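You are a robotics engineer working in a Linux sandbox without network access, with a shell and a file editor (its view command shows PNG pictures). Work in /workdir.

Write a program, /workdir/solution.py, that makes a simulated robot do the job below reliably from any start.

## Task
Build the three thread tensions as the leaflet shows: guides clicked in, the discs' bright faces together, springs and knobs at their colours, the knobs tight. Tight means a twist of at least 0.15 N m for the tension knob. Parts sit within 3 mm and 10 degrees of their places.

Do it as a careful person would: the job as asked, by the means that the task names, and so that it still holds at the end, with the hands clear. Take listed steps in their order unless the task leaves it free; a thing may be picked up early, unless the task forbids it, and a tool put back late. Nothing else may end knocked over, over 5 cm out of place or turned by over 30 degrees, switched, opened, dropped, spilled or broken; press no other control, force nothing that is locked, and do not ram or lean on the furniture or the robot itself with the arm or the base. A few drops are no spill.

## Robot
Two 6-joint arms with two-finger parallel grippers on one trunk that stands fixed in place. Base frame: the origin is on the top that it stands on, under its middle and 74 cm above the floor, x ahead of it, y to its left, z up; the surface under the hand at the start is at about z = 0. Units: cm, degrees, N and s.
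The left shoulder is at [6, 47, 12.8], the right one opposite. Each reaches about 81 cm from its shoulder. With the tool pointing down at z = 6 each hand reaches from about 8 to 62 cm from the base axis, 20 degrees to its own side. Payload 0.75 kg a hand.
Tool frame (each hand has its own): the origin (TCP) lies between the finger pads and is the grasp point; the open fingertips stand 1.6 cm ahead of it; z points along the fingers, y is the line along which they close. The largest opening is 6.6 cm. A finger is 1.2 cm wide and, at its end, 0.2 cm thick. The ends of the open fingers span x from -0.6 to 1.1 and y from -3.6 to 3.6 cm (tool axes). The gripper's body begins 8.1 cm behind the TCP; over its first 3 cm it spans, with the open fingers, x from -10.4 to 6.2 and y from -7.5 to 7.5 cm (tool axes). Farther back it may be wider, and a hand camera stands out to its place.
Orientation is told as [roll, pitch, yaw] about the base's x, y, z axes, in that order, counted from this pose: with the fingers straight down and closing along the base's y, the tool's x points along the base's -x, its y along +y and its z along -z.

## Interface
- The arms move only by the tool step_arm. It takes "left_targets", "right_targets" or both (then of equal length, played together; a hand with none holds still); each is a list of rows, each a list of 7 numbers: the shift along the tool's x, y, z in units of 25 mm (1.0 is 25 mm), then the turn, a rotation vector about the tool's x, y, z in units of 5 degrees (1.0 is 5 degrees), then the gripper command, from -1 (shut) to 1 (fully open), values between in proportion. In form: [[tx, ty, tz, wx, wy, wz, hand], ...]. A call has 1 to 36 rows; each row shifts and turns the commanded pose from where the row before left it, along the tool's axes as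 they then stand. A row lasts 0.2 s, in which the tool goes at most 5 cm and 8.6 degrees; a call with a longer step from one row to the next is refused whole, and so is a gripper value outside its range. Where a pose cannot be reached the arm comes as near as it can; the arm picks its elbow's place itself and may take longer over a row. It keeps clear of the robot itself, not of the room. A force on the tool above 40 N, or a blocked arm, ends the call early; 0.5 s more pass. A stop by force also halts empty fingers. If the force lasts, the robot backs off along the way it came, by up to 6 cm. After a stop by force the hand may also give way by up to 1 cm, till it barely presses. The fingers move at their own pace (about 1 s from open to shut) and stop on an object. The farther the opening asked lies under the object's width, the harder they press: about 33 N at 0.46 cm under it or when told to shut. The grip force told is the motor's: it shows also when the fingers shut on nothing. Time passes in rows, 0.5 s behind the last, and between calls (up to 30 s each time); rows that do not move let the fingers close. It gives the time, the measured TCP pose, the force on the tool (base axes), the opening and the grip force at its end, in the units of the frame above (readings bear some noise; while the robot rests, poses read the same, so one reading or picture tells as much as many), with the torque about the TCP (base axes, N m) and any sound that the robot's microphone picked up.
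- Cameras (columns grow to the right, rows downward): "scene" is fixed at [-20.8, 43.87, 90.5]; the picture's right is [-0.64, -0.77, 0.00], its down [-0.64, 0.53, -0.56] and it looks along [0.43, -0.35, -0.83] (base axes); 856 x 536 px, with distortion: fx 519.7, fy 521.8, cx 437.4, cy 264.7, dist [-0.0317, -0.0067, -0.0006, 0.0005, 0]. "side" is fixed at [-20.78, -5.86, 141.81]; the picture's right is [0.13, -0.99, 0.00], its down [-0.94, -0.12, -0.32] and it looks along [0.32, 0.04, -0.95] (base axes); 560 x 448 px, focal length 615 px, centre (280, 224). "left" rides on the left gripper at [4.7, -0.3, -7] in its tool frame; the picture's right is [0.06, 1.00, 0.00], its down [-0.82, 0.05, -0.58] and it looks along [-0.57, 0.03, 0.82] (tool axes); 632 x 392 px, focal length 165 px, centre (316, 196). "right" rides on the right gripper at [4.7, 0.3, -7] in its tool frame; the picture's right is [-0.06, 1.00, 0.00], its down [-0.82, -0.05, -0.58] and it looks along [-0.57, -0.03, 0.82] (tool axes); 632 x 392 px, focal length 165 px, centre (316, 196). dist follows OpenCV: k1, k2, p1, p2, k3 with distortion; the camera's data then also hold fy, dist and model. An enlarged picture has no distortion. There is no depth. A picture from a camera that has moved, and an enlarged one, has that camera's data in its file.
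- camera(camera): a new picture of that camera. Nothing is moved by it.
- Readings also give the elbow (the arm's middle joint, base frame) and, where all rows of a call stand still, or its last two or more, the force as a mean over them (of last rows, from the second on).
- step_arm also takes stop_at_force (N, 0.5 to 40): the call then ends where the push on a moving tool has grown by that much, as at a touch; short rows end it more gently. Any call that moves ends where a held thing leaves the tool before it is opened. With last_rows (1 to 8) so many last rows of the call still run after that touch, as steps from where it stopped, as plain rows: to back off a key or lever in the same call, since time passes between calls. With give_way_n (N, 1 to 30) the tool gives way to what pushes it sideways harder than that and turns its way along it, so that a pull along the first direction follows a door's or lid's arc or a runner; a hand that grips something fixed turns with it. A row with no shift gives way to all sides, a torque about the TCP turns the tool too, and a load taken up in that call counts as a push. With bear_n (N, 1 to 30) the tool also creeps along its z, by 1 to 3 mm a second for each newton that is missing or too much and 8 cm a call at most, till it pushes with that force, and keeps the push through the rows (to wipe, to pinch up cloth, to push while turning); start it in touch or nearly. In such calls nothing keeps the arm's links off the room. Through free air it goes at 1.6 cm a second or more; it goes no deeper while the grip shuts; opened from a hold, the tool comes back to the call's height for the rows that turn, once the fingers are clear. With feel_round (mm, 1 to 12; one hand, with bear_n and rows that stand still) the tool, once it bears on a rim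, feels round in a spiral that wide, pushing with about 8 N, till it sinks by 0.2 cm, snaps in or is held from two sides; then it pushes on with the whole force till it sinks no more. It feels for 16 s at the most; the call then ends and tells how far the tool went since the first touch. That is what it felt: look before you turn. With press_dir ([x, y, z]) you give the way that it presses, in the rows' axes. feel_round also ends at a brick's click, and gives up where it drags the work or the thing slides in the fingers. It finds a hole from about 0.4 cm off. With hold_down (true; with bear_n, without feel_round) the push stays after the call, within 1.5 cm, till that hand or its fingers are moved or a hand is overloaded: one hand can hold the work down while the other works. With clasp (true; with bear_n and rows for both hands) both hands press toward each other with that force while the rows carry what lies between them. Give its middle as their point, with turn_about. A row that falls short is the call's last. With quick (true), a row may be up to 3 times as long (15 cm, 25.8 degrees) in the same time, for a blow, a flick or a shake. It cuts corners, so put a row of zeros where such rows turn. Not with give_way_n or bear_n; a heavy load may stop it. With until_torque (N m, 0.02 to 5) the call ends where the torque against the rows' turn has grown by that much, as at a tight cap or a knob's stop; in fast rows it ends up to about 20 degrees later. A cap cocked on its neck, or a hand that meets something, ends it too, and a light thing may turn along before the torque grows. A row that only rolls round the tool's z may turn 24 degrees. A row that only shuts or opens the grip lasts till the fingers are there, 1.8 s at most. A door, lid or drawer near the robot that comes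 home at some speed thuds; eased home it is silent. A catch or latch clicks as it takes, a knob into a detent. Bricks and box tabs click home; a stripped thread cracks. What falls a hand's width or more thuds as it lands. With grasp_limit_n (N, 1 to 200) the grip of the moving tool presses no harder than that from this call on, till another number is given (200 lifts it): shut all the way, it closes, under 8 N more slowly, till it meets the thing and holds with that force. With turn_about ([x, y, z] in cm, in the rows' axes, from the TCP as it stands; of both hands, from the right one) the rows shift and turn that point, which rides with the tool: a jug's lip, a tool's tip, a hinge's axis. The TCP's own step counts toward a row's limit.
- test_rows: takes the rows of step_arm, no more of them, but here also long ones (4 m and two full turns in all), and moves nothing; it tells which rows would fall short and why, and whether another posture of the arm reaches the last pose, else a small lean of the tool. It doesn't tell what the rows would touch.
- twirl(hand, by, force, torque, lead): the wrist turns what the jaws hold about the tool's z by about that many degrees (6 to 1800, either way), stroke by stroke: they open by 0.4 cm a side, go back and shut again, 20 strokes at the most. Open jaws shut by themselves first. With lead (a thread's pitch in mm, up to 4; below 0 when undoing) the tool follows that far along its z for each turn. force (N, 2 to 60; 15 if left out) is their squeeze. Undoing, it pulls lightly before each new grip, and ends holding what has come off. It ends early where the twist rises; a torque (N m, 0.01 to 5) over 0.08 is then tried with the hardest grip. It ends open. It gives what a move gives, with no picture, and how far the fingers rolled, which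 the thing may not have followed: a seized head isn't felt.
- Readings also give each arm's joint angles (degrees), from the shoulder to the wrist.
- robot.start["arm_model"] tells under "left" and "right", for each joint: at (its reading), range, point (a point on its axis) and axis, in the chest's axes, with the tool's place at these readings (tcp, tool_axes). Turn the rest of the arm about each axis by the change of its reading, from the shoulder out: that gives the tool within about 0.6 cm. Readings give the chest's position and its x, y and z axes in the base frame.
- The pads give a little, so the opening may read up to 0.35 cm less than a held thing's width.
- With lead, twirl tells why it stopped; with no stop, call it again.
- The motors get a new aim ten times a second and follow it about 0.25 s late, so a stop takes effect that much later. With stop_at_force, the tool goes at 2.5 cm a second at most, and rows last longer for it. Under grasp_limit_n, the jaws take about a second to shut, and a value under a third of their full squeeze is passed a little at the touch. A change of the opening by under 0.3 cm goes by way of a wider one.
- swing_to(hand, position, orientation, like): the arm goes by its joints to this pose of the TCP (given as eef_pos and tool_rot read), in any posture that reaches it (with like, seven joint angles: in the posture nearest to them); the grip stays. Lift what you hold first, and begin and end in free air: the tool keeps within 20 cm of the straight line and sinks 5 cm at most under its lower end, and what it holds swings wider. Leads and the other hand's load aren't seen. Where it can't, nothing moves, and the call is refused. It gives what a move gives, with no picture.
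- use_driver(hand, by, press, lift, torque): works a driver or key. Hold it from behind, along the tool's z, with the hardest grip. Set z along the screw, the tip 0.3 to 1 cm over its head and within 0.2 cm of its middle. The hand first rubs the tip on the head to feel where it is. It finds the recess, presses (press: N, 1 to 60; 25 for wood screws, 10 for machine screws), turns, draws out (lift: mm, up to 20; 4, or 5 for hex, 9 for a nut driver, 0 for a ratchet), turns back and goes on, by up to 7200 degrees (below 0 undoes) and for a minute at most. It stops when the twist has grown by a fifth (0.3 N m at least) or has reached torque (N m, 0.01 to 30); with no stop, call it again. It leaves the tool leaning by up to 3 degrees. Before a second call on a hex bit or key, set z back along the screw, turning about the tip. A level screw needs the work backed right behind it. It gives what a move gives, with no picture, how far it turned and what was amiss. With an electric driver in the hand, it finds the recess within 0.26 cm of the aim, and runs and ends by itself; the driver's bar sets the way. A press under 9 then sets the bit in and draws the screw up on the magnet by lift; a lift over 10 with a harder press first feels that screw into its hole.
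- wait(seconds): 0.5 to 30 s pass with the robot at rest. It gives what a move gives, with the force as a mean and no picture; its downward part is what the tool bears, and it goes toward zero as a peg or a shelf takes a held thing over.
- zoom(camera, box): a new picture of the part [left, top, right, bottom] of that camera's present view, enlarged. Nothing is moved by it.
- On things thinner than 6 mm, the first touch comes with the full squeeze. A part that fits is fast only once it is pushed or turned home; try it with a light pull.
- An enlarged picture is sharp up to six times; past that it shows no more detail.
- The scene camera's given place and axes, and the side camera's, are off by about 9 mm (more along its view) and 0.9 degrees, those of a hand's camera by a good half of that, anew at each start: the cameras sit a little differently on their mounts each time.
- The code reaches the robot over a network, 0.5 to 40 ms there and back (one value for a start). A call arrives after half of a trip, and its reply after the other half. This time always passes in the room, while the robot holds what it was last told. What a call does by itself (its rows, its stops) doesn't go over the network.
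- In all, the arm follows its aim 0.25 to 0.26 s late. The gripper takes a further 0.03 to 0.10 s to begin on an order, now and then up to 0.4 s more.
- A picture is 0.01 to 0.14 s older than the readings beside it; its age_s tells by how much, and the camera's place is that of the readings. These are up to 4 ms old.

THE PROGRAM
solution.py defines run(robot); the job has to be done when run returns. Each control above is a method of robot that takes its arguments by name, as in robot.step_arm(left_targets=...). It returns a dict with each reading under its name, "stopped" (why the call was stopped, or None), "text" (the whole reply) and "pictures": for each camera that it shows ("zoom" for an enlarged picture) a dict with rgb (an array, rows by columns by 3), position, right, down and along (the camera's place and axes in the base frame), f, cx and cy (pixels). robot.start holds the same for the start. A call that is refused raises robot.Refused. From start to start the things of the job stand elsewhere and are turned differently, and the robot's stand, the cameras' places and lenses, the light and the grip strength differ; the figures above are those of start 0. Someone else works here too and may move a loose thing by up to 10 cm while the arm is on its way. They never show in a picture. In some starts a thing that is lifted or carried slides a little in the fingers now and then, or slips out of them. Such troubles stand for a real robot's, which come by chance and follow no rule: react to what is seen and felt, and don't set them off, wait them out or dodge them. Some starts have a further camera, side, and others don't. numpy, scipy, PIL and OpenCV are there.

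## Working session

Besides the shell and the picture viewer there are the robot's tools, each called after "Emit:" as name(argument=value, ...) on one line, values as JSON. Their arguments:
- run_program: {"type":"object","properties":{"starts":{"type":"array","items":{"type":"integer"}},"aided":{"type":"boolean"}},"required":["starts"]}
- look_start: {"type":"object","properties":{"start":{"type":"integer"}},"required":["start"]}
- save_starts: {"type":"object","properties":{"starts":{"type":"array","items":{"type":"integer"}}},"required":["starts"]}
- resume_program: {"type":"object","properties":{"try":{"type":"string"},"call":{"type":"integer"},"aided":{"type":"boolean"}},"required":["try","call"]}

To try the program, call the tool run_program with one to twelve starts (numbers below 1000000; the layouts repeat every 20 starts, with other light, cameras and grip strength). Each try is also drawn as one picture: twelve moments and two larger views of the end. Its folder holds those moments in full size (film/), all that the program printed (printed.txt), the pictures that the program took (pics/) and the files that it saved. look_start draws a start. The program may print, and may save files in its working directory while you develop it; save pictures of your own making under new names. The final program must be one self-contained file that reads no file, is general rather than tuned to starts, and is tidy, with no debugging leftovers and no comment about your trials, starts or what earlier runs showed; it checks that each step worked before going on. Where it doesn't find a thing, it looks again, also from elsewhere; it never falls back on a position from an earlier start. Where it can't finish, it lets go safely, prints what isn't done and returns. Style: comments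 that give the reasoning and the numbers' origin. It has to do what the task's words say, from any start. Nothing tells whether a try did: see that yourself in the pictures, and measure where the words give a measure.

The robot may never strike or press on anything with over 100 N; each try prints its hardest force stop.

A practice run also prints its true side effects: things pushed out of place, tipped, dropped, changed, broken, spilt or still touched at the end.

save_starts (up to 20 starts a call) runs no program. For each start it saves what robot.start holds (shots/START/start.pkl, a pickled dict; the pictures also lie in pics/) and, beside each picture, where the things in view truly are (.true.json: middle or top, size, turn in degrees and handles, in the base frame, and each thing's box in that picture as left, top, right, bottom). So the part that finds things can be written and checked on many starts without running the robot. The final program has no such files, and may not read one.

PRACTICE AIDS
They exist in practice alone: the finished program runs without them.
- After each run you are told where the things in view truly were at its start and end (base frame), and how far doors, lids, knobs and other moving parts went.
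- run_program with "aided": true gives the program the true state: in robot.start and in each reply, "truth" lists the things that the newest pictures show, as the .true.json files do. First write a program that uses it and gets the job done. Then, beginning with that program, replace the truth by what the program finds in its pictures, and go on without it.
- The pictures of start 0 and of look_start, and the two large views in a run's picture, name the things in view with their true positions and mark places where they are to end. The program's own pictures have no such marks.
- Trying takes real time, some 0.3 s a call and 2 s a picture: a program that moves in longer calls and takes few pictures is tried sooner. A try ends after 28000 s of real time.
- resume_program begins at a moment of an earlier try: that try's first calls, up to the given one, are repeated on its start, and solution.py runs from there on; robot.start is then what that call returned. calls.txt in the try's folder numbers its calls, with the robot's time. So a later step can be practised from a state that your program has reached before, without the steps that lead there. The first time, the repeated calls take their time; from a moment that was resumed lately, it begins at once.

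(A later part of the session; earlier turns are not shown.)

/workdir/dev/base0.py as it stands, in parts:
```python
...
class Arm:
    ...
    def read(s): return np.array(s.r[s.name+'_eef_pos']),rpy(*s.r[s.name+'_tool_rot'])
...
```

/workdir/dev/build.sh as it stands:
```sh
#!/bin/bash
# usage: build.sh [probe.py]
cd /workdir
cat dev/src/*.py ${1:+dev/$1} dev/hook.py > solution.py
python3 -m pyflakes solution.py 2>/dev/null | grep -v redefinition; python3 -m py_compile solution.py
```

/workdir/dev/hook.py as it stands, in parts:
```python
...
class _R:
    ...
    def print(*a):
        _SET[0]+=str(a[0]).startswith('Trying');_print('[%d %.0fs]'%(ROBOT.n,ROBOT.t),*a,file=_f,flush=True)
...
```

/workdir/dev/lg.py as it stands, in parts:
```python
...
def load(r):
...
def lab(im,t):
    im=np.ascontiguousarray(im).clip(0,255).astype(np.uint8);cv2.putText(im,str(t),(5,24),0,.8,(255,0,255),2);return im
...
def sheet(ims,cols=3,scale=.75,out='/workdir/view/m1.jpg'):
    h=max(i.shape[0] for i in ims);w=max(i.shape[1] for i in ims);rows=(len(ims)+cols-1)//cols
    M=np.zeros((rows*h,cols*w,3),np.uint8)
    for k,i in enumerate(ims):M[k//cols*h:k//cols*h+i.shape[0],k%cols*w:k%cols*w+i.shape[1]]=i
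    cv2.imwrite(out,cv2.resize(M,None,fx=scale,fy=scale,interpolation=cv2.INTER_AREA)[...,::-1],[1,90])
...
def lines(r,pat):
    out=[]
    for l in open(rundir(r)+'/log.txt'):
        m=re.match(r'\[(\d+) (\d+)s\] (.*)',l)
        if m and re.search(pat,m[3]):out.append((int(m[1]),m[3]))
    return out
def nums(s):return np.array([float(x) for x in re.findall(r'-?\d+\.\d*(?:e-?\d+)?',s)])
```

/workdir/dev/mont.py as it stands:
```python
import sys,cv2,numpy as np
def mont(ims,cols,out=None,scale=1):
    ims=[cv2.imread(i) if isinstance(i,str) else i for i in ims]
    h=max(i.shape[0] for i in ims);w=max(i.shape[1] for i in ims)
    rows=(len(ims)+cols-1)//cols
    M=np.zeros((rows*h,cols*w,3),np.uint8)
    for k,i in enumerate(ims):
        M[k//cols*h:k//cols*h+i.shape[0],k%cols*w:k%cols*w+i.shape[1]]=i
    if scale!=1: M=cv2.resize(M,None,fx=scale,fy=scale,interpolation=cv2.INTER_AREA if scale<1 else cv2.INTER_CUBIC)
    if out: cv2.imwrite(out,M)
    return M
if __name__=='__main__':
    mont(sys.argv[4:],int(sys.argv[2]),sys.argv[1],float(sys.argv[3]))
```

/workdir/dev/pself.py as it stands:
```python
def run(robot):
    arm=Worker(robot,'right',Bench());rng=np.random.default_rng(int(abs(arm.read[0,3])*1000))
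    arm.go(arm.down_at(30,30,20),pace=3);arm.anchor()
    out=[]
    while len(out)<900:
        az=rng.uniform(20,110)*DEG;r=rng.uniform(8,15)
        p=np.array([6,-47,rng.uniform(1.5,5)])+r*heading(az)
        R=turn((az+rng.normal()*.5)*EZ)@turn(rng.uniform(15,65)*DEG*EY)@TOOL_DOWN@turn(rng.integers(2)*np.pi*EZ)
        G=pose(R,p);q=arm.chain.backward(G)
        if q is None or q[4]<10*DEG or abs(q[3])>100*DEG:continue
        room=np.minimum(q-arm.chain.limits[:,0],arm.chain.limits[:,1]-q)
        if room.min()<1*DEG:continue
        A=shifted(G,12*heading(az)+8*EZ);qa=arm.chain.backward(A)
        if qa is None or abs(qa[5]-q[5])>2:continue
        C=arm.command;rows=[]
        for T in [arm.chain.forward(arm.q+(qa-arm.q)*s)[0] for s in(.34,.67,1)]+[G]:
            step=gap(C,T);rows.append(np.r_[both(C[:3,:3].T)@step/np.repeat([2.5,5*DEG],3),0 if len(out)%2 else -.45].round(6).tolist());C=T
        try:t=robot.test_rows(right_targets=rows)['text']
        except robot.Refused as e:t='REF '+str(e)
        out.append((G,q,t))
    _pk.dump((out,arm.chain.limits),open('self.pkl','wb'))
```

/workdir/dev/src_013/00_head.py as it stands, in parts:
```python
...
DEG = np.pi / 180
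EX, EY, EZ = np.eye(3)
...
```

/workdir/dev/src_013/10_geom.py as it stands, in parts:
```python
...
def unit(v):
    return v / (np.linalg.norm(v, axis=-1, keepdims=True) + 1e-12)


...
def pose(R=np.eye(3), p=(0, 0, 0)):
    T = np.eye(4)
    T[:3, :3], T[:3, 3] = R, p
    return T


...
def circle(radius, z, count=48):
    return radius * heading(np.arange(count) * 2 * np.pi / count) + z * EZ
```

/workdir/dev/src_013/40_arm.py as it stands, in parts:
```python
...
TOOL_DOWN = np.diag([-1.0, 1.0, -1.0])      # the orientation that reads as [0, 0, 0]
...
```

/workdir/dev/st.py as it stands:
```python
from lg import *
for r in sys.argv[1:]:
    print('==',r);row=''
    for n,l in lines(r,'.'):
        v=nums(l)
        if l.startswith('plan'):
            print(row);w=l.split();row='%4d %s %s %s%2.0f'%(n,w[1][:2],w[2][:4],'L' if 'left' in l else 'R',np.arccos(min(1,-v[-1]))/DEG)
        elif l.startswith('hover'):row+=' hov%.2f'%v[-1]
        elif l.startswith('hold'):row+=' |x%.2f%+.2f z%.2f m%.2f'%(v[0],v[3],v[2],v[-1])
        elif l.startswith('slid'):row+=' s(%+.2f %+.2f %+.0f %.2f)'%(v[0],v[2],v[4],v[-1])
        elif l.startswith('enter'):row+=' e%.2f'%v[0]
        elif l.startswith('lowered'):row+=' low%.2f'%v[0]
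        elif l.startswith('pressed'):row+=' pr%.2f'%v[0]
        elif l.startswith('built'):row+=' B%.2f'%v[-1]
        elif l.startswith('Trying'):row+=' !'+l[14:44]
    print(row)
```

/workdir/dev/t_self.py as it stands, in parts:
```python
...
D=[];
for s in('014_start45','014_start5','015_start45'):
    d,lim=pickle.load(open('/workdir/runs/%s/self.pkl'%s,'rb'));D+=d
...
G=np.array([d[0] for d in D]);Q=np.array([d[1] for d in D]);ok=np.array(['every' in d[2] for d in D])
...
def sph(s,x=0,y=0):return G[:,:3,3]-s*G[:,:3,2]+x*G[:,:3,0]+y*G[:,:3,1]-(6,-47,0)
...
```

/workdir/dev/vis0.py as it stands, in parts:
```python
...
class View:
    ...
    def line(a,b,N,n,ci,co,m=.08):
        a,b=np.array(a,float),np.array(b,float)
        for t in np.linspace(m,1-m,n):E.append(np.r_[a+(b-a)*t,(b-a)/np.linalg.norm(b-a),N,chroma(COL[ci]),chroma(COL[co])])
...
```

```bash
cd /workdir/dev; cat > /tmp/c.py <<'E'
s=open('t_self.py').read();exec(s[:s.index('def bar')])
P=sph(0);r=np.hypot(P[:,0],P[:,1]);e=unit(P*(1,1,0));out=np.arcsin(-(G[:,:3,2]*e).sum(1))/DEG
xd=(G[:,:3,0]*e).sum(1);yd=(G[:,:3,1]*e).sum(1)
def plot(x,y,m,xr,yr,t):
    im=np.full((400,500,3),255,np.uint8)
    for g in np.linspace(*xr,9):cv2.line(im,(int((g-xr[0])/(xr[1]-xr[0])*500),0),(int((g-xr[0])/(xr[1]-xr[0])*500),400),(200,200,200))
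    for a,b,o in zip(x[m],y[m],ok[m]):cv2.circle(im,(int((a-xr[0])/(xr[1]-xr[0])*500),int(400-(b-yr[0])/(yr[1]-yr[0])*400)),3,(0,170,0) if o else(255,0,0),-1)
    return lab(im,t)
m=(out>20)&(abs(yd)<.3)
az=np.arctan2(P[:,1],P[:,0])/DEG
sheet([plot(r,P[:,2],m&(xd<0),(8,16),(1,5.5),'r z cam in'),plot(r,az,m&(xd<0),(8,16),(15,115),'r az'),plot(r,out,(abs(yd)<.3)&(xd<0),(8,16),(-10,70),'r lean'),
plot(r,P[:,2],m&(xd>0),(8,16),(1,5.5),'r z cam out'),plot(r,abs(yd),(out>20)&(xd<0),(8,16),(0,1),'r ydot'),plot(r,out,(abs(yd)<.3)&(xd>0),(8,16),(-10,70),'r lean out')],3,1)
E
PYTHONPATH=. python3 /tmp/c.py
```

```text
Traceback (most recent call last):
  File "/tmp/c.py", line 1, in <module>
    s=open('t_self.py').read();exec(s[:s.index('def bar')])
                               ~~~~^^^^^^^^^^^^^^^^^^^^^^^^
  File "<string>", line 1, in <module>
  File "/workdir/dev/lg.py", line 3, in <module>
    exec(''.join(open(f).read() for f in sorted(glob.glob('/workdir/dev/src/*.py'))))
    ~~~~^^^^^^^^^^^^^^^^^^^^^^^^^^^^^^^^^^^^^^^^^^^^^^^^^^^^^^^^^^^^^^^^^^^^^^^^^^^^^
  File "<string>", line 17, in <module>
ModuleNotFoundError: No module named 'cv2'
```

View /workdir/view/m1.jpg

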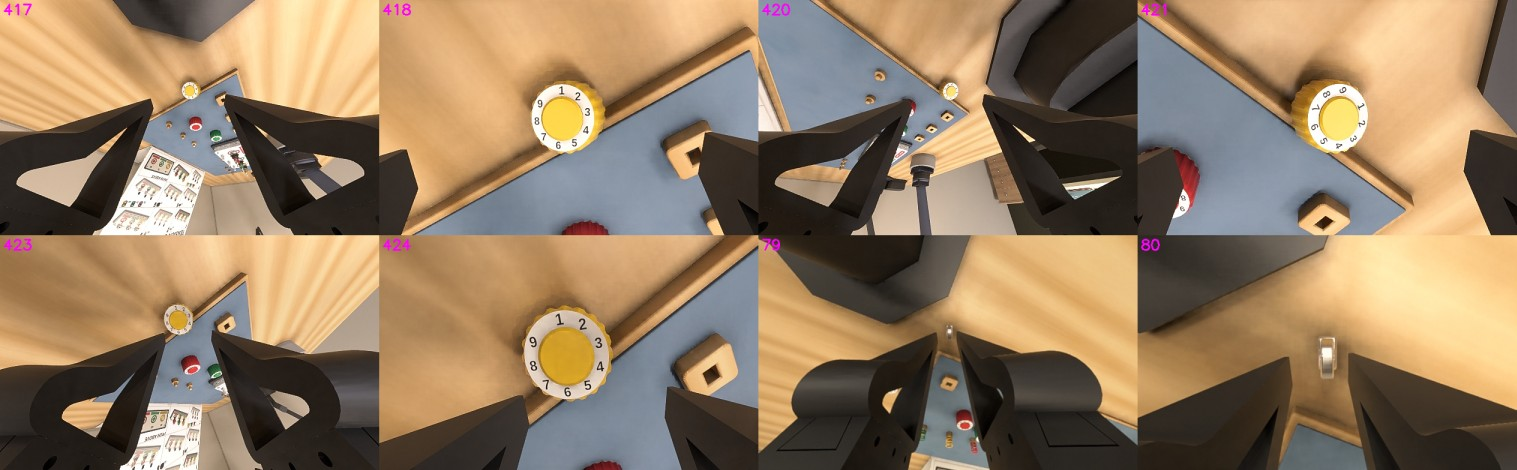

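```bash
cd /workdir/dev; cp /tmp/c.py t_self2.py; python3 t_self2.py
```

```text
(no output)
```

View /workdir/view/m1.jpg

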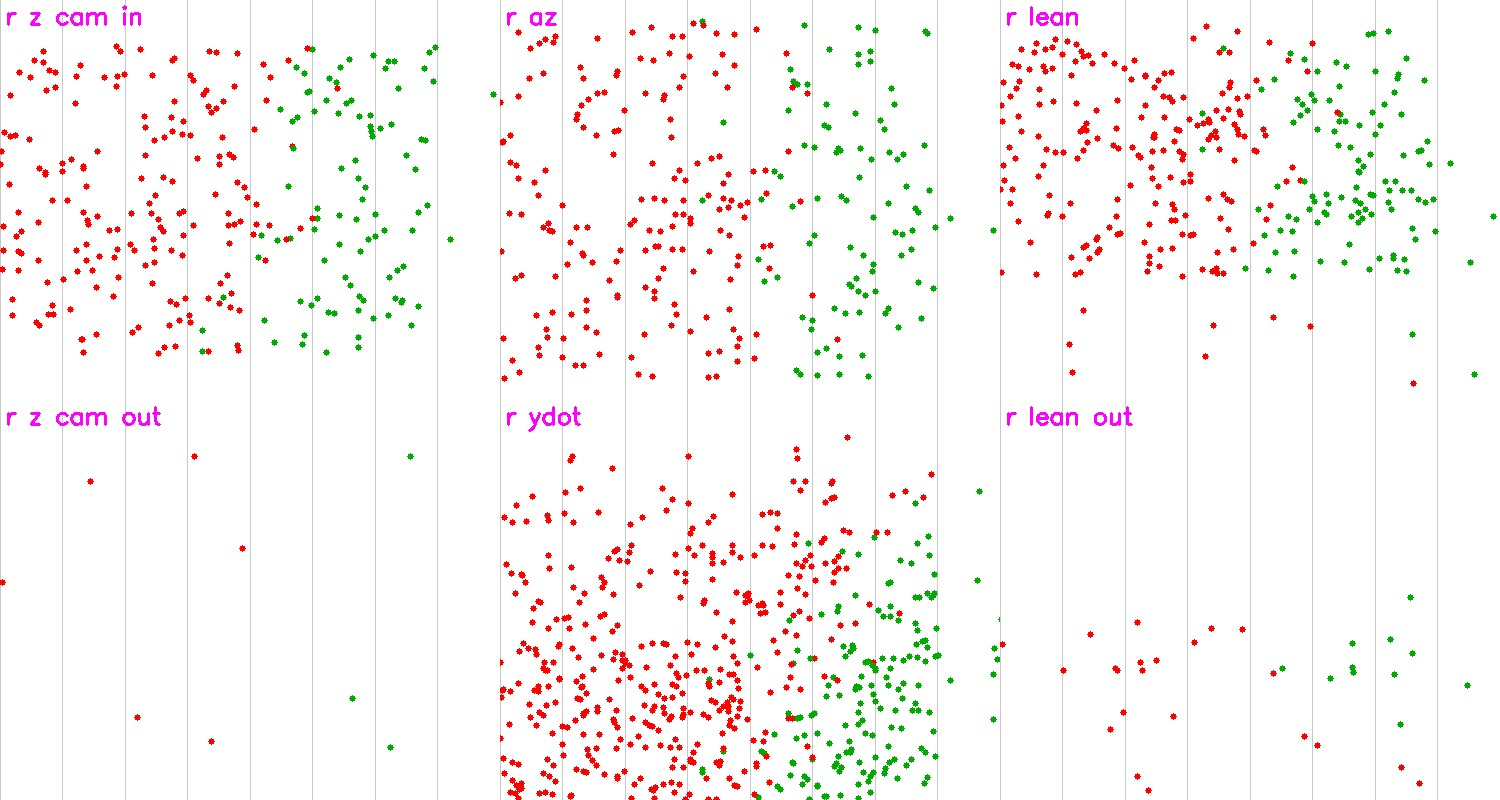

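```bash
cd /workdir; sed -i 's/arm.anchor()$/arm.set_grip(1.8);arm.anchor()/' dev/pself.py; bash dev/build.sh pself.py
```

```text
(no output)
```

Emit:
run_program(starts=[45], aided=true)

```text
start 45: the program ran to its end; ended at 9 s after 904 calls; force stops 0; side effects: none; picture: runs/016_start45/film.png
truly, at the start (base frame, cm): tension disc middle [16.5, 6.5, 2.3], turned -90.0 degrees; tension disc middle [23.0, 6.5, 2.3], turned -90.0 degrees; spring seat middle [29.5, 6.5, 2.5], turned -90.0 degrees; tension spring middle [29.5, -31.3, 2.9], turned -90.0 degrees; tension disc middle [16.5, 12.3, 2.3], turned -90.0 degrees; tension disc middle [23.0, 12.3, 2.3], turned -90.0 degrees; spring seat middle [29.5, 12.3, 2.5], turned -90.0 degrees; tension spring middle [29.5, -37.1, 2.9], turned -90.0 degrees; tension disc middle [16.5, 18.1, 2.3], turned -90.0 degrees; tension disc middle [23.0, 18.1, 2.3], turned -90.0 degrees; spring seat middle [29.5, 18.1, 2.5], turned -90.0 degrees; tension spring middle [29.5, -25.5, 2.9], turned -90.0 degrees; tension knob middle [23.9, -44.0, 1.1], turned 162.0 degrees; thread guide middle [7.3, -26.1, 1.5], turned -107.0 degrees; tension knob middle [22.5, -25.5, 2.4], turned -90.0 degrees; thread guide middle [12.2, -30.1, 2.8], turned -164.0 degrees
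truly, at the end (base frame, cm): tension disc middle [16.5, 6.5, 2.3], turned -90.0 degrees; tension disc middle [23.0, 6.5, 2.3], turned -90.0 degrees; spring seat middle [29.5, 6.5, 2.5], turned -90.0 degrees; tension spring middle [29.5, -31.3, 2.9], turned -90.0 degrees; tension disc middle [16.5, 12.3, 2.3], turned -90.0 degrees; tension disc middle [23.0, 12.3, 2.3], turned -90.0 degrees; spring seat middle [29.5, 12.3, 2.5], turned -90.0 degrees; tension spring middle [29.5, -37.1, 2.9], turned -90.0 degrees; tension disc middle [16.5, 18.1, 2.3], turned -90.0 degrees; tension disc middle [23.0, 18.1, 2.3], turned -90.0 degrees; spring seat middle [29.5, 18.1, 2.5], turned -90.0 degrees; tension spring middle [29.5, -25.5, 2.9], turned -90.0 degrees; tension knob middle [23.9, -44.0, 1.1], turned 162.0 degrees; thread guide middle [7.3, -26.1, 1.5], turned -107.0 degrees; tension knob middle [22.5, -25.5, 2.4], turned -90.0 degrees; thread guide middle [12.2, -30.1, 2.8], turned -164.0 degrees
```

```bash
cd /workdir/dev; cat > /tmp/d.py <<'E'
import sys;sys.path.insert(0,'/workdir/dev')
from lg import *
A,B=[pickle.load(open('/workdir/runs/%s_start45/self.pkl'%s,'rb'))[0] for s in('015','016')]
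print(sum(np.allclose(a[0],b[0]) for a,b in zip(A,B)),sum('every' in a[2] for a in A),sum('every' in a[2] for a in B))
sh=lambda t:float((re.findall(r'short by ([\d.]+)',t) or [0])[0])
d=np.array([(sh(a[2]),sh(b[2])) for a,b in zip(A,B)]);print(np.percentile(d[:,1]-d[:,0],[1,10,50,90,99]),np.sort(d[d[:,0]>0,0])[:20])
E
python3 /tmp/d.py
```

```text
900 224 297
[-2.4 -2.  -0.4  0.3  0.9] [0.3 0.3 0.4 0.4 0.4 0.4 0.4 0.4 0.4 0.4 0.4 0.5 0.5 0.5 0.5 0.5 0.5 0.5 0.5 0.6]
```

```bash
cd /workdir/dev; sed -i "s/^for s in('014_start45','014_start5','015_start45'):/for s in sys.argv[1:]:/" t_self.py; python3 t_self2.py 016_start45; python3 t_self.py 016_start45
```

```text
bar [ 1.08  0.08  0.94 15.28 12.96] 0.3026471029102352 65
[-1.53 -1.11 -1.1  -0.89 -0.72 -0.71 -0.69 -0.68] [0.46 0.48 0.56 0.59 0.6  0.64 0.65 0.67 0.7  0.72 0.89 0.95]
2bar [-0.16  0.23  0.65 19.62 12.27  8.38 -0.65  1.02  3.38 17.16] 0.2643474386916597 61
[-1.74 -1.33 -1.2  -1.02 -1.   -0.86 -0.72 -0.6 ] [0.32 0.37 0.38 0.39 0.39 0.42 0.43 0.49 0.52 0.53 0.57 0.69]
True f-1.7 r10.9 az72 z1.9 lean_out40 xdot-0.76 ydot-0.13 q [ 76.   3. 144.  -2.  73.  -2.]
True f-1.3 r11.2 az65 z1.5 lean_out40 xdot-0.76 ydot-0.07 q [ 67.   4. 144.  -1.  72.  -1.]
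True f-1.0 r11.6 az84 z2.1 lean_out60 xdot-0.48 ydot0.12 q [ 80.  20. 134.   2.  87.   1.]
True f-1.0 r11.7 az71 z3.1 lean_out24 xdot-0.89 ydot-0.22 q [ 77. -12. 149.  -3.  67.  -6.]
True f-0.6 r12.0 az76 z4.4 lean_out39 xdot0.59 ydot-0.50 q [  60.    4.  140.   10.   82. -172.]
True f-0.9 r12.0 az90 z1.7 lean_out44 xdot-0.51 ydot0.51 q [ 73.  15. 138.  11.  80.   6.]
True f-0.6 r12.0 az69 z3.2 lean_out38 xdot0.56 ydot0.55 q [ 87.   7. 141. -11.  80. 172.]
True f-0.7 r12.0 az70 z1.6 lean_out54 xdot-0.46 ydot-0.36 q [ 83.  21. 134.  -8.  85.  -4.]
True f-0.6 r12.1 az72 z2.9 lean_out21 xdot-0.92 ydot0.15 q [ 69. -13. 150.   2.  65.   4.]
True f-0.5 r12.1 az79 z4.5 lean_out40 xdot0.53 ydot0.56 q [ 98.   6. 139. -11.  84. 172.]
True f-0.3 r12.1 az76 z4.5 lean_out32 xdot0.75 ydot-0.40 q [  65.   -6.  144.    7.   76. -172.]
True f-0.6 r12.1 az80 z1.7 lean_out30 xdot0.49 ydot-0.72 q [  55.    6.  144.   15.   73. -169.]
```

View /workdir/view/m1.jpg

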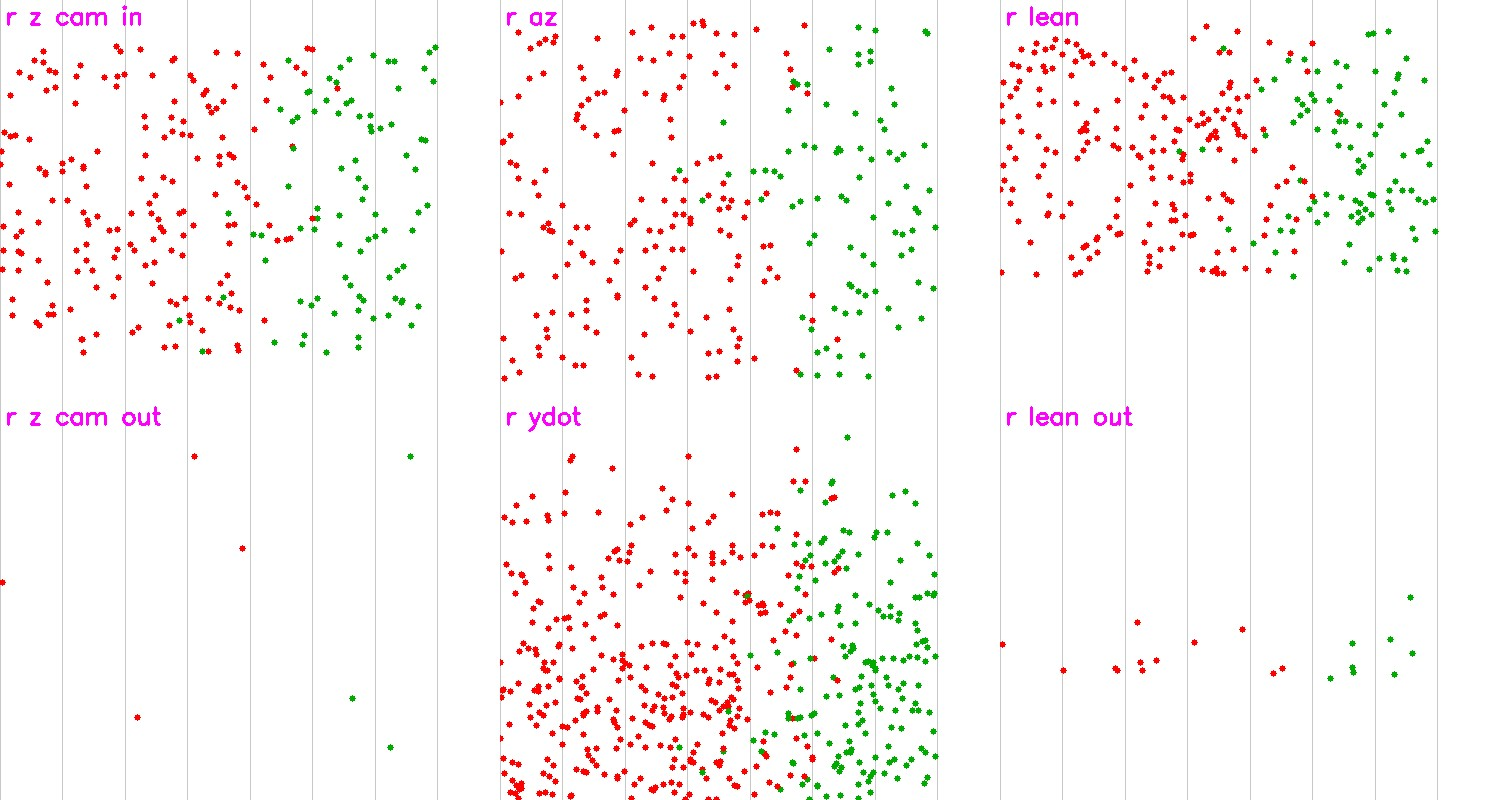

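```bash
cd /workdir/dev; cat > t_self3.py <<'E'
from lg import *
from scipy.optimize import differential_evolution as de
D=[]
for s,o in(('014_start45',6.6),('014_start5',6.6),('015_start45',6.6),('016_start45',1.8)):
    D+=[(*d,o) for d in pickle.load(open('/workdir/runs/%s/self.pkl'%s,'rb'))[0] if 'row 3' not in d[2]]
G=np.array([d[0] for d in D]);ok=np.array(['every' in d[2] for d in D]);O=np.array([d[3] for d in D])
def feat(x,G=G,O=O,both=False):
    P=lambda s,y:G[:,:3,3]-s*G[:,:3,2]+y*O[:,None]/2*G[:,:3,1]-(6,-47,0)
    a=np.min([np.hypot(*P(0,y).T[:2]) for y in(-1,1,0)],0)-x[0]
    b=np.min([np.linalg.norm(P(x[1],y)-x[2]*EZ,axis=1) for y in(-1,1,0)],0)-x[3]
    return (a,b) if both else np.minimum(a,b)
r=de(lambda x:np.log1p(np.exp(-np.clip(4*feat(x)*(2*ok-1),-8,30))).mean(),[(10,14),(5,14),(0,10),(12,22)],seed=0);f=feat(r.x)
print(r.x,((f>0)!=ok).sum(),len(ok));print(np.sort(f[ok])[:8],np.sort(f[~ok])[-22:])
for run,n in(('013_start58',82),('013_start58',85),('013_start58',107),('013_start49',426),('013_start49',429)):
    e=load(run)[n]['r'];T=pose(Rotation.from_euler('xyz',e['right_tool_rot'],degrees=True).as_matrix()@TOOL_DOWN,e['right_eef_pos'])
    print(run,n,feat(r.x,T[None],np.array([e['right_opening']]),True))
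E
python3 t_self3.py
```

```text
[12.27  7.97  2.54 16.78] 171 2796
[-1.72 -1.47 -1.45 -1.16 -1.05 -1.04 -1.03 -1.03] [0.6  0.63 0.65 0.66 0.67 0.67 0.7  0.73 0.74 0.78 0.89 0.89 0.92 0.93 0.94 0.98 1.12 1.13 1.4  1.47 1.53 2.13]
013_start58 82 (array([1.98]), array([1.16]))
013_start58 85 (array([1.81]), array([1.]))
013_start58 107 (array([2.06]), array([1.97]))
013_start49 426 (array([4.75]), array([0.51]))
013_start49 429 (array([4.1]), array([0.05]))
```

```bash
cd /workdir/dev; python3 st.py 013_start58 013_start59 | cut -c1-250; python3 - <<'E'
from lg import *
for r in sorted(glob.glob('/workdir/runs/013*')):
    r=r.split('/')[-1];H=lines(r,'^hold');S=lines(r,'^slid');P=lines(r,'^plan')
    for (n,h),(_,s) in zip(H,S):
        h,s=nums(h),nums(s);k=[l.split()[2] for m,l in P if m<n][-1]
        if s[-1]>h[-1]+.06 or abs(h[3])>.1 or h[-1]<.55:print(r,n,k,h,s)
E
```

```text
== 013_start58

  45 br guid R 8 hov0.68 |x0.15+0.01 z1.70 m0.42 s(-0.31 +0.48 -4 0.54) e-0.26 pr-0.07 B0.60
  77 br guid R11 hov0.72 !the bright guide slipped out o B0.21
 100 br guid R20 hov0.68 |x0.10-0.00 z1.76 m0.00 s(-0.19 +0.39 +4 0.52) e-0.32 pr-0.06 B0.69
 129 br guid R56 hov0.60 |x0.33-0.09 z1.98 m0.64 s(+0.07 -0.26 +8 0.74)
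 157 br guid R11 hov0.72 |x0.16+0.03 z1.74 m0.53 s(+0.01 +0.22 -7 0.65) e-0.67 pr0.17 B0.70
 181 br disc L 0 hov0.95 |x0.28-0.04 z1.11 m0.76 s(-0.08 +0.05 +1 0.79) e-0.19 e-0.83 low0.21 B0.72
 203 br disc L11 hov0.95 |x0.25-0.03 z1.15 m0.85 s(-0.06 +0.08 +0 0.84) e-0.41 low0.18 B0.77
 230 br disc L20 hov0.93 |x0.27-0.06 z1.25 m0.83 s(-0.07 +0.05 +2 0.83) e-0.49 low0.73 low0.69 low0.48 B0.76
 257 da disc L 0 hov0.91 |x0.34-0.04 z1.06 m0.94 s(-0.04 -0.04 +3 0.95) e-0.46 low0.25 B0.81
 279 da disc L 0 hov0.84 |x0.27+0.01 z1.14 m0.95 s(-0.02 +0.02 +1 0.95) e-0.48 low0.13 B0.82
 297 da disc L20 hov0.91 |x0.21+0.04 z1.07 m0.89 s(+0.05 +0.00 +2 0.89) e-0.31 low0.61 low0.53 low0.36 B0.83
 321 da seat L 0 hov0.88 |x0.23-0.02 z1.16 m0.85 s(-0.03 +0.02 +1 0.85) e-0.74 low0.10 B0.68
 344 da seat L11 hov0.81 |x0.41+0.04 z1.22 m0.88 s(+0.04 -0.00 +0 0.88) e-0.40 low0.38 B0.66
 372 da seat L20 hov0.86 |x0.38-0.08 z1.21 m0.41 s(+0.20 +0.42 -1 0.91) e-0.80 low0.59 low0.23 B0.68
 398 ye spri R 0 hov0.91 |x0.37-0.02 z1.16 m0.76 s(-0.13 +0.11 -8 0.82) e-0.66 low0.27 B0.73
 419 gr spri R 0 hov0.83 |x0.39+0.01 z1.12 m0.73 s(-0.13 +0.18 -8 0.82) |x0.26-0.00 z1.30 m0.83 s(+0.00 -0.00 -0 0.83) e-0.37 low0.29 B0.71
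 439 re spri R 0 hov0.85 |x0.22+0.03 z1.22 m0.80 s(+0.01 +0.04 -1 0.82) e-0.50 low0.30 B0.70
 459 ye knob R 0 hov0.89 |x0.58-0.04 z1.35 m0.75 s(-0.08 +0.11 +0 0.77) e-0.14 e-0.24 e-0.44 B0.89
 555 gr knob R 0 hov0.86 |x0.34+0.02 z1.23 m0.76 s(+0.00 +0.04 +0 0.76) e-0.18 e-0.44 B0.78
 621 re knob R 0 hov0.90 |x0.26-0.04 z1.25 m0.78 s(-0.05 +0.03 +0 0.78) e-0.15 e-0.42 B0.77
== 013_start59

  44 br guid R 8 hov0.72 |x-0.06-0.04 z1.72 m0.00 s(-0.06 +0.33 -3 0.46) e-0.11 pr-0.05 B0.37 hov0.54 pr0.16 B0.76
  93 br guid R11 hov0.68 |x0.37+0.05 z1.77 m0.62 s(-0.26 +0.07 -17 0.77) e-0.63 pr-0.02 B0.70
 127 br guid R11 hov0.69 |x0.13-0.03 z1.76 m0.50 s(-0.05 +0.11 -4 0.70) e-0.21 pr-0.22 B0.72
 149 br disc L 0 hov0.97 |x0.26+0.02 z1.11 m0.75 s(-0.01 +0.05 +1 0.77) e-0.53 low0.28 B0.76
 171 br disc L 0 hov0.95 |x0.27+0.03 z1.08 m0.74 s(+0.02 +0.05 +2 0.75) e-0.64 low0.18 B0.76
 189 br disc L 0 hov0.95 |x0.25+0.03 z1.10 m0.73 s(+0.01 +0.08 +0 0.74) e-0.28 e-0.59 low0.47 B0.73
 215 da disc L 0 hov0.88 |x0.34-0.02 z1.11 m0.93 s(-0.02 +0.01 +2 0.93) e-0.59 low0.16 B0.82
 233 da disc L 0 hov0.87 |x0.38-0.01 z1.12 m0.92 s(-0.00 +0.01 +4 0.92) e-0.61 low0.29 B0.80
 252 da disc L 0 hov0.94 |x0.34+0.03 z1.09 m0.87 s(-0.01 +0.13 +2 0.92) e-0.46 low0.21 B0.76
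 278 da seat L 0 hov0.85 |x0.21+0.08 z1.11 m0.78 s(+0.05 +0.06 +0 0.79) e-0.18 e-0.22 e-0.48 low0.24 B0.66
 299 da seat L 0 hov0.83 |x0.17+0.05 z1.26 m0.77 s(+0.05 -0.01 +2 0.79) e-0.56 low0.30 B0.65
 319 da seat L 0 hov0.88 |x0.25+0.02 z1.13 m0.72 s(+0.02 -0.01 +3 0.77) e-0.56 low0.24 B0.57
 342 ye spri R20 hov0.87 |x0.23-0.01 z1.18 m0.71 s(-0.22 +0.26 -22 0.77) e-0.28 e-0.93 low0.42 B0.72
 369 gr spri R 0 hov0.83 |x0.18+0.03 z1.08 m0.79 s(-0.01 +0.09 -1 0.80) e-0.40 low0.32 B0.73
 391 re spri R 0 hov0.84 |x0.29+0.05 z1.16 m0.80 s(-0.37 +0.23 -27 0.82) e-0.62 low0.23 B0.66
 413 ye knob R 0 hov0.88 |x0.32+0.02 z1.16 m0.85 s(-0.02 +0.11 +0 0.87)
 432 ye knob L 0 hov0.87 |x0.34+0.09 z1.11 m0.83 s(+0.09 +0.02 +0 0.83) e-0.21 e-0.45 B0.70
 515 gr knob R 0 hov0.86 |x0.37-0.06 z1.15 m0.74 s(-0.09 +0.07 -0 0.75) e-0.19 e-0.48 B0.81
 604 re knob R 0 hov0.90 |x0.34+0.04 z1.05 m0.78 s(-0.00 +0.10 +0 0.79) e-0.23 e-0.49 B0.81
013_start11 84 guide [ 0.22 -0.    1.8   0.01 -0.01  0.01 -0.07 -0.59  0.08  0.54] [-0.28 -0.    0.29 -0.03 -1.91  0.01  0.69]
013_start11 145 guide [ 0.38 -0.    1.7   0.04  0.    0.01 -0.05 -0.12  0.05  0.55] [-0.09  0.01  0.12  0.05 -6.02  0.05  0.58]
013_start11 348 spring [ 0.23  0.    1.22 -0.04 -0.01  0.02 -0.03 -0.17  0.06  0.75] [-0.07 -0.01  0.09 -0.32 -2.28  0.08  0.81]
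013_start11 366 spring [ 0.27  0.    1.11 -0.02 -0.01  0.01 -0.06 -0.47  0.01  0.78] [ -0.34  -0.01   0.12  -0.03 -25.68  -0.03   0.84]
013_start33 59 guide [ 0.05 -0.    1.82  0.    0.01  0.    0.08 -0.15  0.03  0.37] [ 0.14 -0.01  0.08  0.2   3.47  0.04  0.6 ]
013_start33 121 guide [ 0.47 -0.    1.72  0.1   0.01  0.01  0.17 -0.12 -0.05  0.6 ] [ -0.28  -0.01   0.34   0.6  -14.37  -0.44   0.73]
013_start33 581 knob [ 0.43 -0.    1.18 -0.12 -0.01  0.    0.08  0.03  0.03  0.76] [-0.15 -0.01  0.04 -0.01 -0.22  0.07  0.78]
013_start40 95 guide [ 0.34  0.    1.72 -0.06  0.   -0.    0.11  0.29 -0.04  0.67] [-0.31  0.01  0.16 -0.04 -9.76  0.04  0.73]
013_start40 122 guide [ 0.41  0.    1.78 -0.05 -0.01 -0.   -0.03  0.24  0.13  0.59] [ -0.27   0.    -0.1    0.3  -17.9   -0.18   0.7 ]
013_start40 153 guide [ 0.43  0.    1.94 -0.09 -0.01  0.   -0.1  -0.36  0.2   0.58] [ -0.36  -0.01   0.01  -0.03 -17.66  -0.16   0.68]
013_start40 349 seat [ 0.36  0.    1.11  0.12  0.01  0.01 -0.    0.3  -0.    0.79] [ 0.1  -0.01  0.05  0.03  3.2  -0.01  0.8 ]
013_start40 368 spring [ 0.28 -0.    1.19 -0.08  0.    0.03  0.05 -0.66 -0.06  0.67] [-0.16  0.    0.18  0.15 -2.19 -0.04  0.74]
013_start40 388 spring [ 0.32  0.    1.13 -0.08 -0.01  0.01  0.07 -0.58 -0.06  0.74] [-0.09 -0.01  0.03 -0.04 -3.43  0.    0.82]
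013_start40 411 spring [ 0.33 -0.    1.21 -0.1  -0.01  0.    0.03 -0.97  0.    0.78] [-0.12 -0.01  0.02 -0.04 -2.95  0.02  0.84]
013_start42 67 guide [ 0.37  0.    1.73 -0.05 -0.    0.    0.18 -0.32 -0.26  0.46] [ -0.24  -0.     0.1    0.65 -15.79  -0.35   0.75]
013_start42 133 guide [ 0.42 -0.    1.75  0.05  0.02  0.01  0.32 -0.04 -0.14  0.7 ] [ -0.27  -0.     0.14   0.64 -15.7   -0.48   0.76]
013_start42 422 knob [ 0.34  0.    1.15  0.11  0.    0.04  0.04 -1.09 -0.05  0.41] [-0.03 -0.01  0.47  0.08 -0.2  -0.04  0.77]
013_start44 55 guide [ 0.21  0.    1.79  0.04 -0.    0.01  0.1  -0.34 -0.12  0.41] [-0.23  0.    0.44 -0.02 -4.85  0.01  0.61]
013_start44 91 guide [ 0.21  0.    1.85 -0.01 -0.01 -0.    0.01  0.1   0.12  0.57] [-0.3  -0.02  0.43  0.39  0.52  0.08  0.67]
013_start44 144 guide [ 0.16 -0.    1.73  0.    0.01  0.    0.12  0.11 -0.21  0.52] [-0.27  0.    0.35 -0.07 -1.01  0.01  0.64]
013_start44 320 seat [ 0.09 -0.    1.1  -0.02  0.02 -0.05 -0.09 -0.89  0.09  0.68] [ 0.14 -0.02 -0.33 -0.2   1.09  0.09  0.82]
013_start46 57 guide [ 0.37  0.    1.8   0.05  0.    0.01  0.4   0.15 -0.54  0.63] [ -0.32  -0.01   0.27   0.47 -12.79  -0.41   0.77]
013_start46 84 guide [ 0.38  0.    1.81  0.06  0.01  0.01  0.37  0.2  -0.46  0.63] [ -0.3   -0.01   0.22   0.51 -14.11  -0.33   0.78]
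013_start46 111 guide [ 0.13  0.    1.78 -0.02 -0.    0.01  0.02 -0.76 -0.03  0.5 ] [-0.05 -0.01  0.09 -0.1  -2.97 -0.06  0.67]
013_start49 121 guide [ 0.13 -0.    1.81 -0.04 -0.    0.01 -0.03 -0.56  0.03  0.43] [-0.02 -0.01  0.12 -0.23 -8.01  0.15  0.65]
013_start49 145 disc [ 0.37  0.    1.13 -0.12  0.01  0.01 -0.03  0.3  -0.04  0.76] [-0.14  0.01  0.05 -0.06  0.13 -0.03  0.78]
013_start49 436 knob [-0.42 -0.    1.69 -0.04  0.01  0.01  0.02 -0.58 -0.01  0.09] [  0.36  -0.01   0.12  -0.15 -19.15  -0.01   0.84]
013_start56 92 guide [ 0.17 -0.    1.81  0.03  0.01  0.01  0.17 -0.51 -0.14  0.5 ] [-0.32 -0.    0.4   0.12 -4.79 -0.08  0.6 ]
013_start56 359 spring [ 0.32 -0.    1.18 -0.03 -0.01  0.02  0.06 -0.52 -0.04  0.72] [-0.06 -0.01  0.06  0.3  -3.36 -0.03  0.79]
013_start56 496 knob [ 0.35 -0.    1.22  0.07  0.01  0.06 -0.01 -0.92 -0.02  0.51] [-0.07 -0.    0.43 -0.17 -0.42 -0.01  0.78]
013_start58 57 guide [ 0.15  0.    1.7   0.01 -0.01  0.01 -0.01 -0.61  0.19  0.42] [-0.31 -0.01  0.48  0.   -4.01  0.25  0.54]
013_start58 113 guide [ 0.1  -0.    1.76 -0.    0.02  0.    0.11  0.1  -0.02  0.  ] [-0.19  0.    0.39 -0.03  3.5  -0.03  0.52]
013_start58 145 guide [ 0.33  0.    1.98 -0.09 -0.    0.   -0.06  2.38  0.15  0.64] [ 0.07 -0.01 -0.26 -0.05  7.53 -0.3   0.74]
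013_start58 168 guide [ 0.16 -0.    1.74  0.03 -0.01  0.01  0.08 -0.5   0.16  0.53] [ 0.01 -0.02  0.22  0.14 -7.47  0.16  0.65]
013_start58 384 seat [ 0.38  0.    1.21 -0.08  0.01 -0.01  0.03  0.03 -0.03  0.41] [ 0.2   0.    0.42 -0.08 -1.36  0.05  0.91]
013_start58 412 spring [ 0.37  0.    1.16 -0.02 -0.01  0.01  0.03 -0.68 -0.01  0.76] [-0.13 -0.    0.11 -0.14 -8.43  0.04  0.82]
013_start58 429 spring [ 0.39 -0.    1.12  0.01 -0.01  0.02 -0.   -0.6   0.04  0.73] [-0.13 -0.    0.18 -0.06 -7.92  0.03  0.82]
013_start59 58 guide [-0.06  0.    1.72 -0.04  0.01 -0.    0.06 -0.16 -0.03  0.  ] [-0.06  0.01  0.33  0.25 -3.23  0.01  0.46]
013_start59 106 guide [ 0.37 -0.    1.77  0.05  0.01  0.    0.24  0.16 -0.2   0.62] [ -0.26   0.     0.07   0.59 -16.64  -0.31   0.77]
013_start59 141 guide [ 0.13  0.    1.76 -0.03 -0.01  0.    0.05 -0.32  0.17  0.5 ] [-0.05 -0.01  0.11 -0.01 -4.22  0.19  0.7 ]
013_start59 354 spring [ 0.23  0.    1.18 -0.01 -0.01  0.01  0.02 -0.22 -0.03  0.71] [ -0.22  -0.01   0.26  -0.03 -22.19   0.01   0.77]
013_start63 89 guide [ 0.31 -0.    1.87  0.02 -0.01  0.01  0.04 -0.42 -0.09  0.62] [-0.24 -0.01  0.37  0.27 -4.44 -0.04  0.69]
013_start63 118 guide [ 0.2  -0.    1.76  0.05  0.02  0.    0.19  0.44 -0.08  0.51] [-0.19 -0.01  0.34  0.21  0.18 -0.14  0.65]
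013_start63 347 spring [ 0.54 -0.    1.21 -0.11 -0.01  0.01  0.11 -0.48 -0.04  0.72] [-0.14 -0.01  0.06  0.2  -2.94 -0.02  0.81]
```

```bash
cd /workdir/dev; python3 - <<'E'
from lg import *
for r in sorted(glob.glob('/workdir/runs/01[0-3]*')):
    r=r.split('/')[-1];P=[(n,l) for n,l in lines(r,'^pressed')]
    if all('True' in l for n,l in P):continue
    L=load(r)
    for n,l in P:
        if 'False' in l:
            e=L[n];side='left' if 'left_targets' in e['k'] else 'right'
            print(r,n,l,[x for x in e['r']['text'].split('\n') if 'went' in x or 'heard' in x],e['r'][side+'_ft_force'],e['r']['t']-L[n-1]['r']['t'],[m for m in range(n-8,n+20) if 'snap' in L[m]['r']['text']])
            for m in range(n-1,n+7):print('   ',m,[(t['centre'],t['tilt']) for t in L[m]['r'].get('truth',[]) if 'guide' in t['name']])
E
```

```text
013_start11 61 pressed 0.053874842330607464 False ['the right tool went since the first touch: [-0.09, 0.06, -0.74]'] [-2.9, -9.7, -1.2] 6.800000000000011 []
    60 [([19.1, 12.6, 5.2], 1), ([3.7, -13.7, 0.4], 96)]
    61 [([19.0, 12.6, 4.6], 6), ([3.7, -13.7, 0.4], 96)]
    62 [([19.0, 12.5, 4.6], 0), ([3.7, -13.7, 0.4], 96)]
    63 [([19.0, 12.5, 4.6], 0), ([3.7, -13.7, 0.4], 96)]
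    64 [([19.0, 12.5, 4.6], 0), ([3.7, -13.7, 0.4], 96)]
    65 [([19.0, 12.5, 4.6], 0), ([3.7, -13.7, 0.4], 96)]
    66 [([19.0, 12.5, 4.6], 0), ([3.7, -13.7, 0.4], 96)]
    67 [([19.0, 12.5, 4.6], 0), ([3.7, -13.7, 0.4], 96)]
013_start56 69 pressed 0.014361969119226714 False ['the left tool went since the first touch: [-0.05, 0.0, -0.06]'] [1.3, -1.8, 0.8] 2.0 []
    68 [([34.0, 12.5, 4.8], 1), ([19.7, -19.9, 1.5], 0)]
    69 [([34.0, 12.5, 4.5], 0), ([19.7, -19.9, 1.5], 0)]
    70 [([34.0, 12.5, 4.5], 0), ([19.7, -19.9, 1.5], 0)]
    71 [([34.0, 12.5, 4.5], 0), ([19.7, -19.9, 1.5], 0)]
    72 [([34.0, 12.5, 4.5], 0), ([19.7, -19.9, 1.5], 0)]
    73 [([34.0, 12.5, 4.5], 0), ([19.7, -19.9, 1.5], 0)]
    74 [([34.0, 12.5, 4.5], 0), ([19.7, -19.9, 1.5], 0)]
    75 [([34.0, 12.5, 4.5], 0), ([19.7, -19.9, 1.5], 0)]
013_start56 102 pressed -0.06680695015180049 False ['the right tool went since the first touch: [0.0, 0.08, -0.79]'] [-4.4, -6.8, 0.2] 8.5 []
    101 [([34.0, 12.5, 4.5], 0), ([33.9, 5.7, 5.3], 1)]
    102 [([34.0, 12.5, 4.5], 0), ([34.0, 5.7, 4.6], 7)]
    103 [([34.0, 12.5, 4.5], 0), ([34.0, 5.5, 4.6], 0)]
    104 [([34.0, 12.5, 4.5], 0), ([34.0, 5.5, 4.6], 0)]
    105 [([34.0, 12.5, 4.5], 0), ([34.0, 5.5, 4.6], 0)]
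    106 [([34.0, 12.5, 4.5], 0), ([34.0, 5.5, 4.6], 0)]
    107 [([34.0, 12.5, 4.5], 0), ([34.0, 5.5, 4.6], 0)]
    108 [([34.0, 12.5, 4.5], 0), ([34.0, 5.5, 4.6], 0)]
013_start59 68 pressed -0.05018300527192476 False ['the right tool went since the first touch: [0.0, 0.34, -0.87]'] [-2.5, -13.2, -3.2] 6.300000000000011 [82]
    67 [([19.0, 12.6, 5.2], 1), ([8.7, -17.7, 2.8], 0)]
    68 [([19.0, 12.7, 4.6], 10), ([8.7, -17.7, 2.8], 0)]
    69 [([19.0, 12.5, 4.6], 0), ([8.7, -17.7, 2.8], 0)]
    70 [([19.0, 12.5, 4.6], 0), ([8.7, -17.7, 2.8], 0)]
    71 [([19.0, 12.5, 4.6], 0), ([8.7, -17.7, 2.8], 0)]
    72 [([19.0, 12.5, 4.6], 0), ([8.7, -17.7, 2.8], 0)]
    73 [([19.0, 12.5, 4.6], 0), ([8.7, -17.7, 2.8], 0)]
    74 [([19.0, 12.5, 4.6], 0), ([8.7, -17.7, 2.8], 0)]
```

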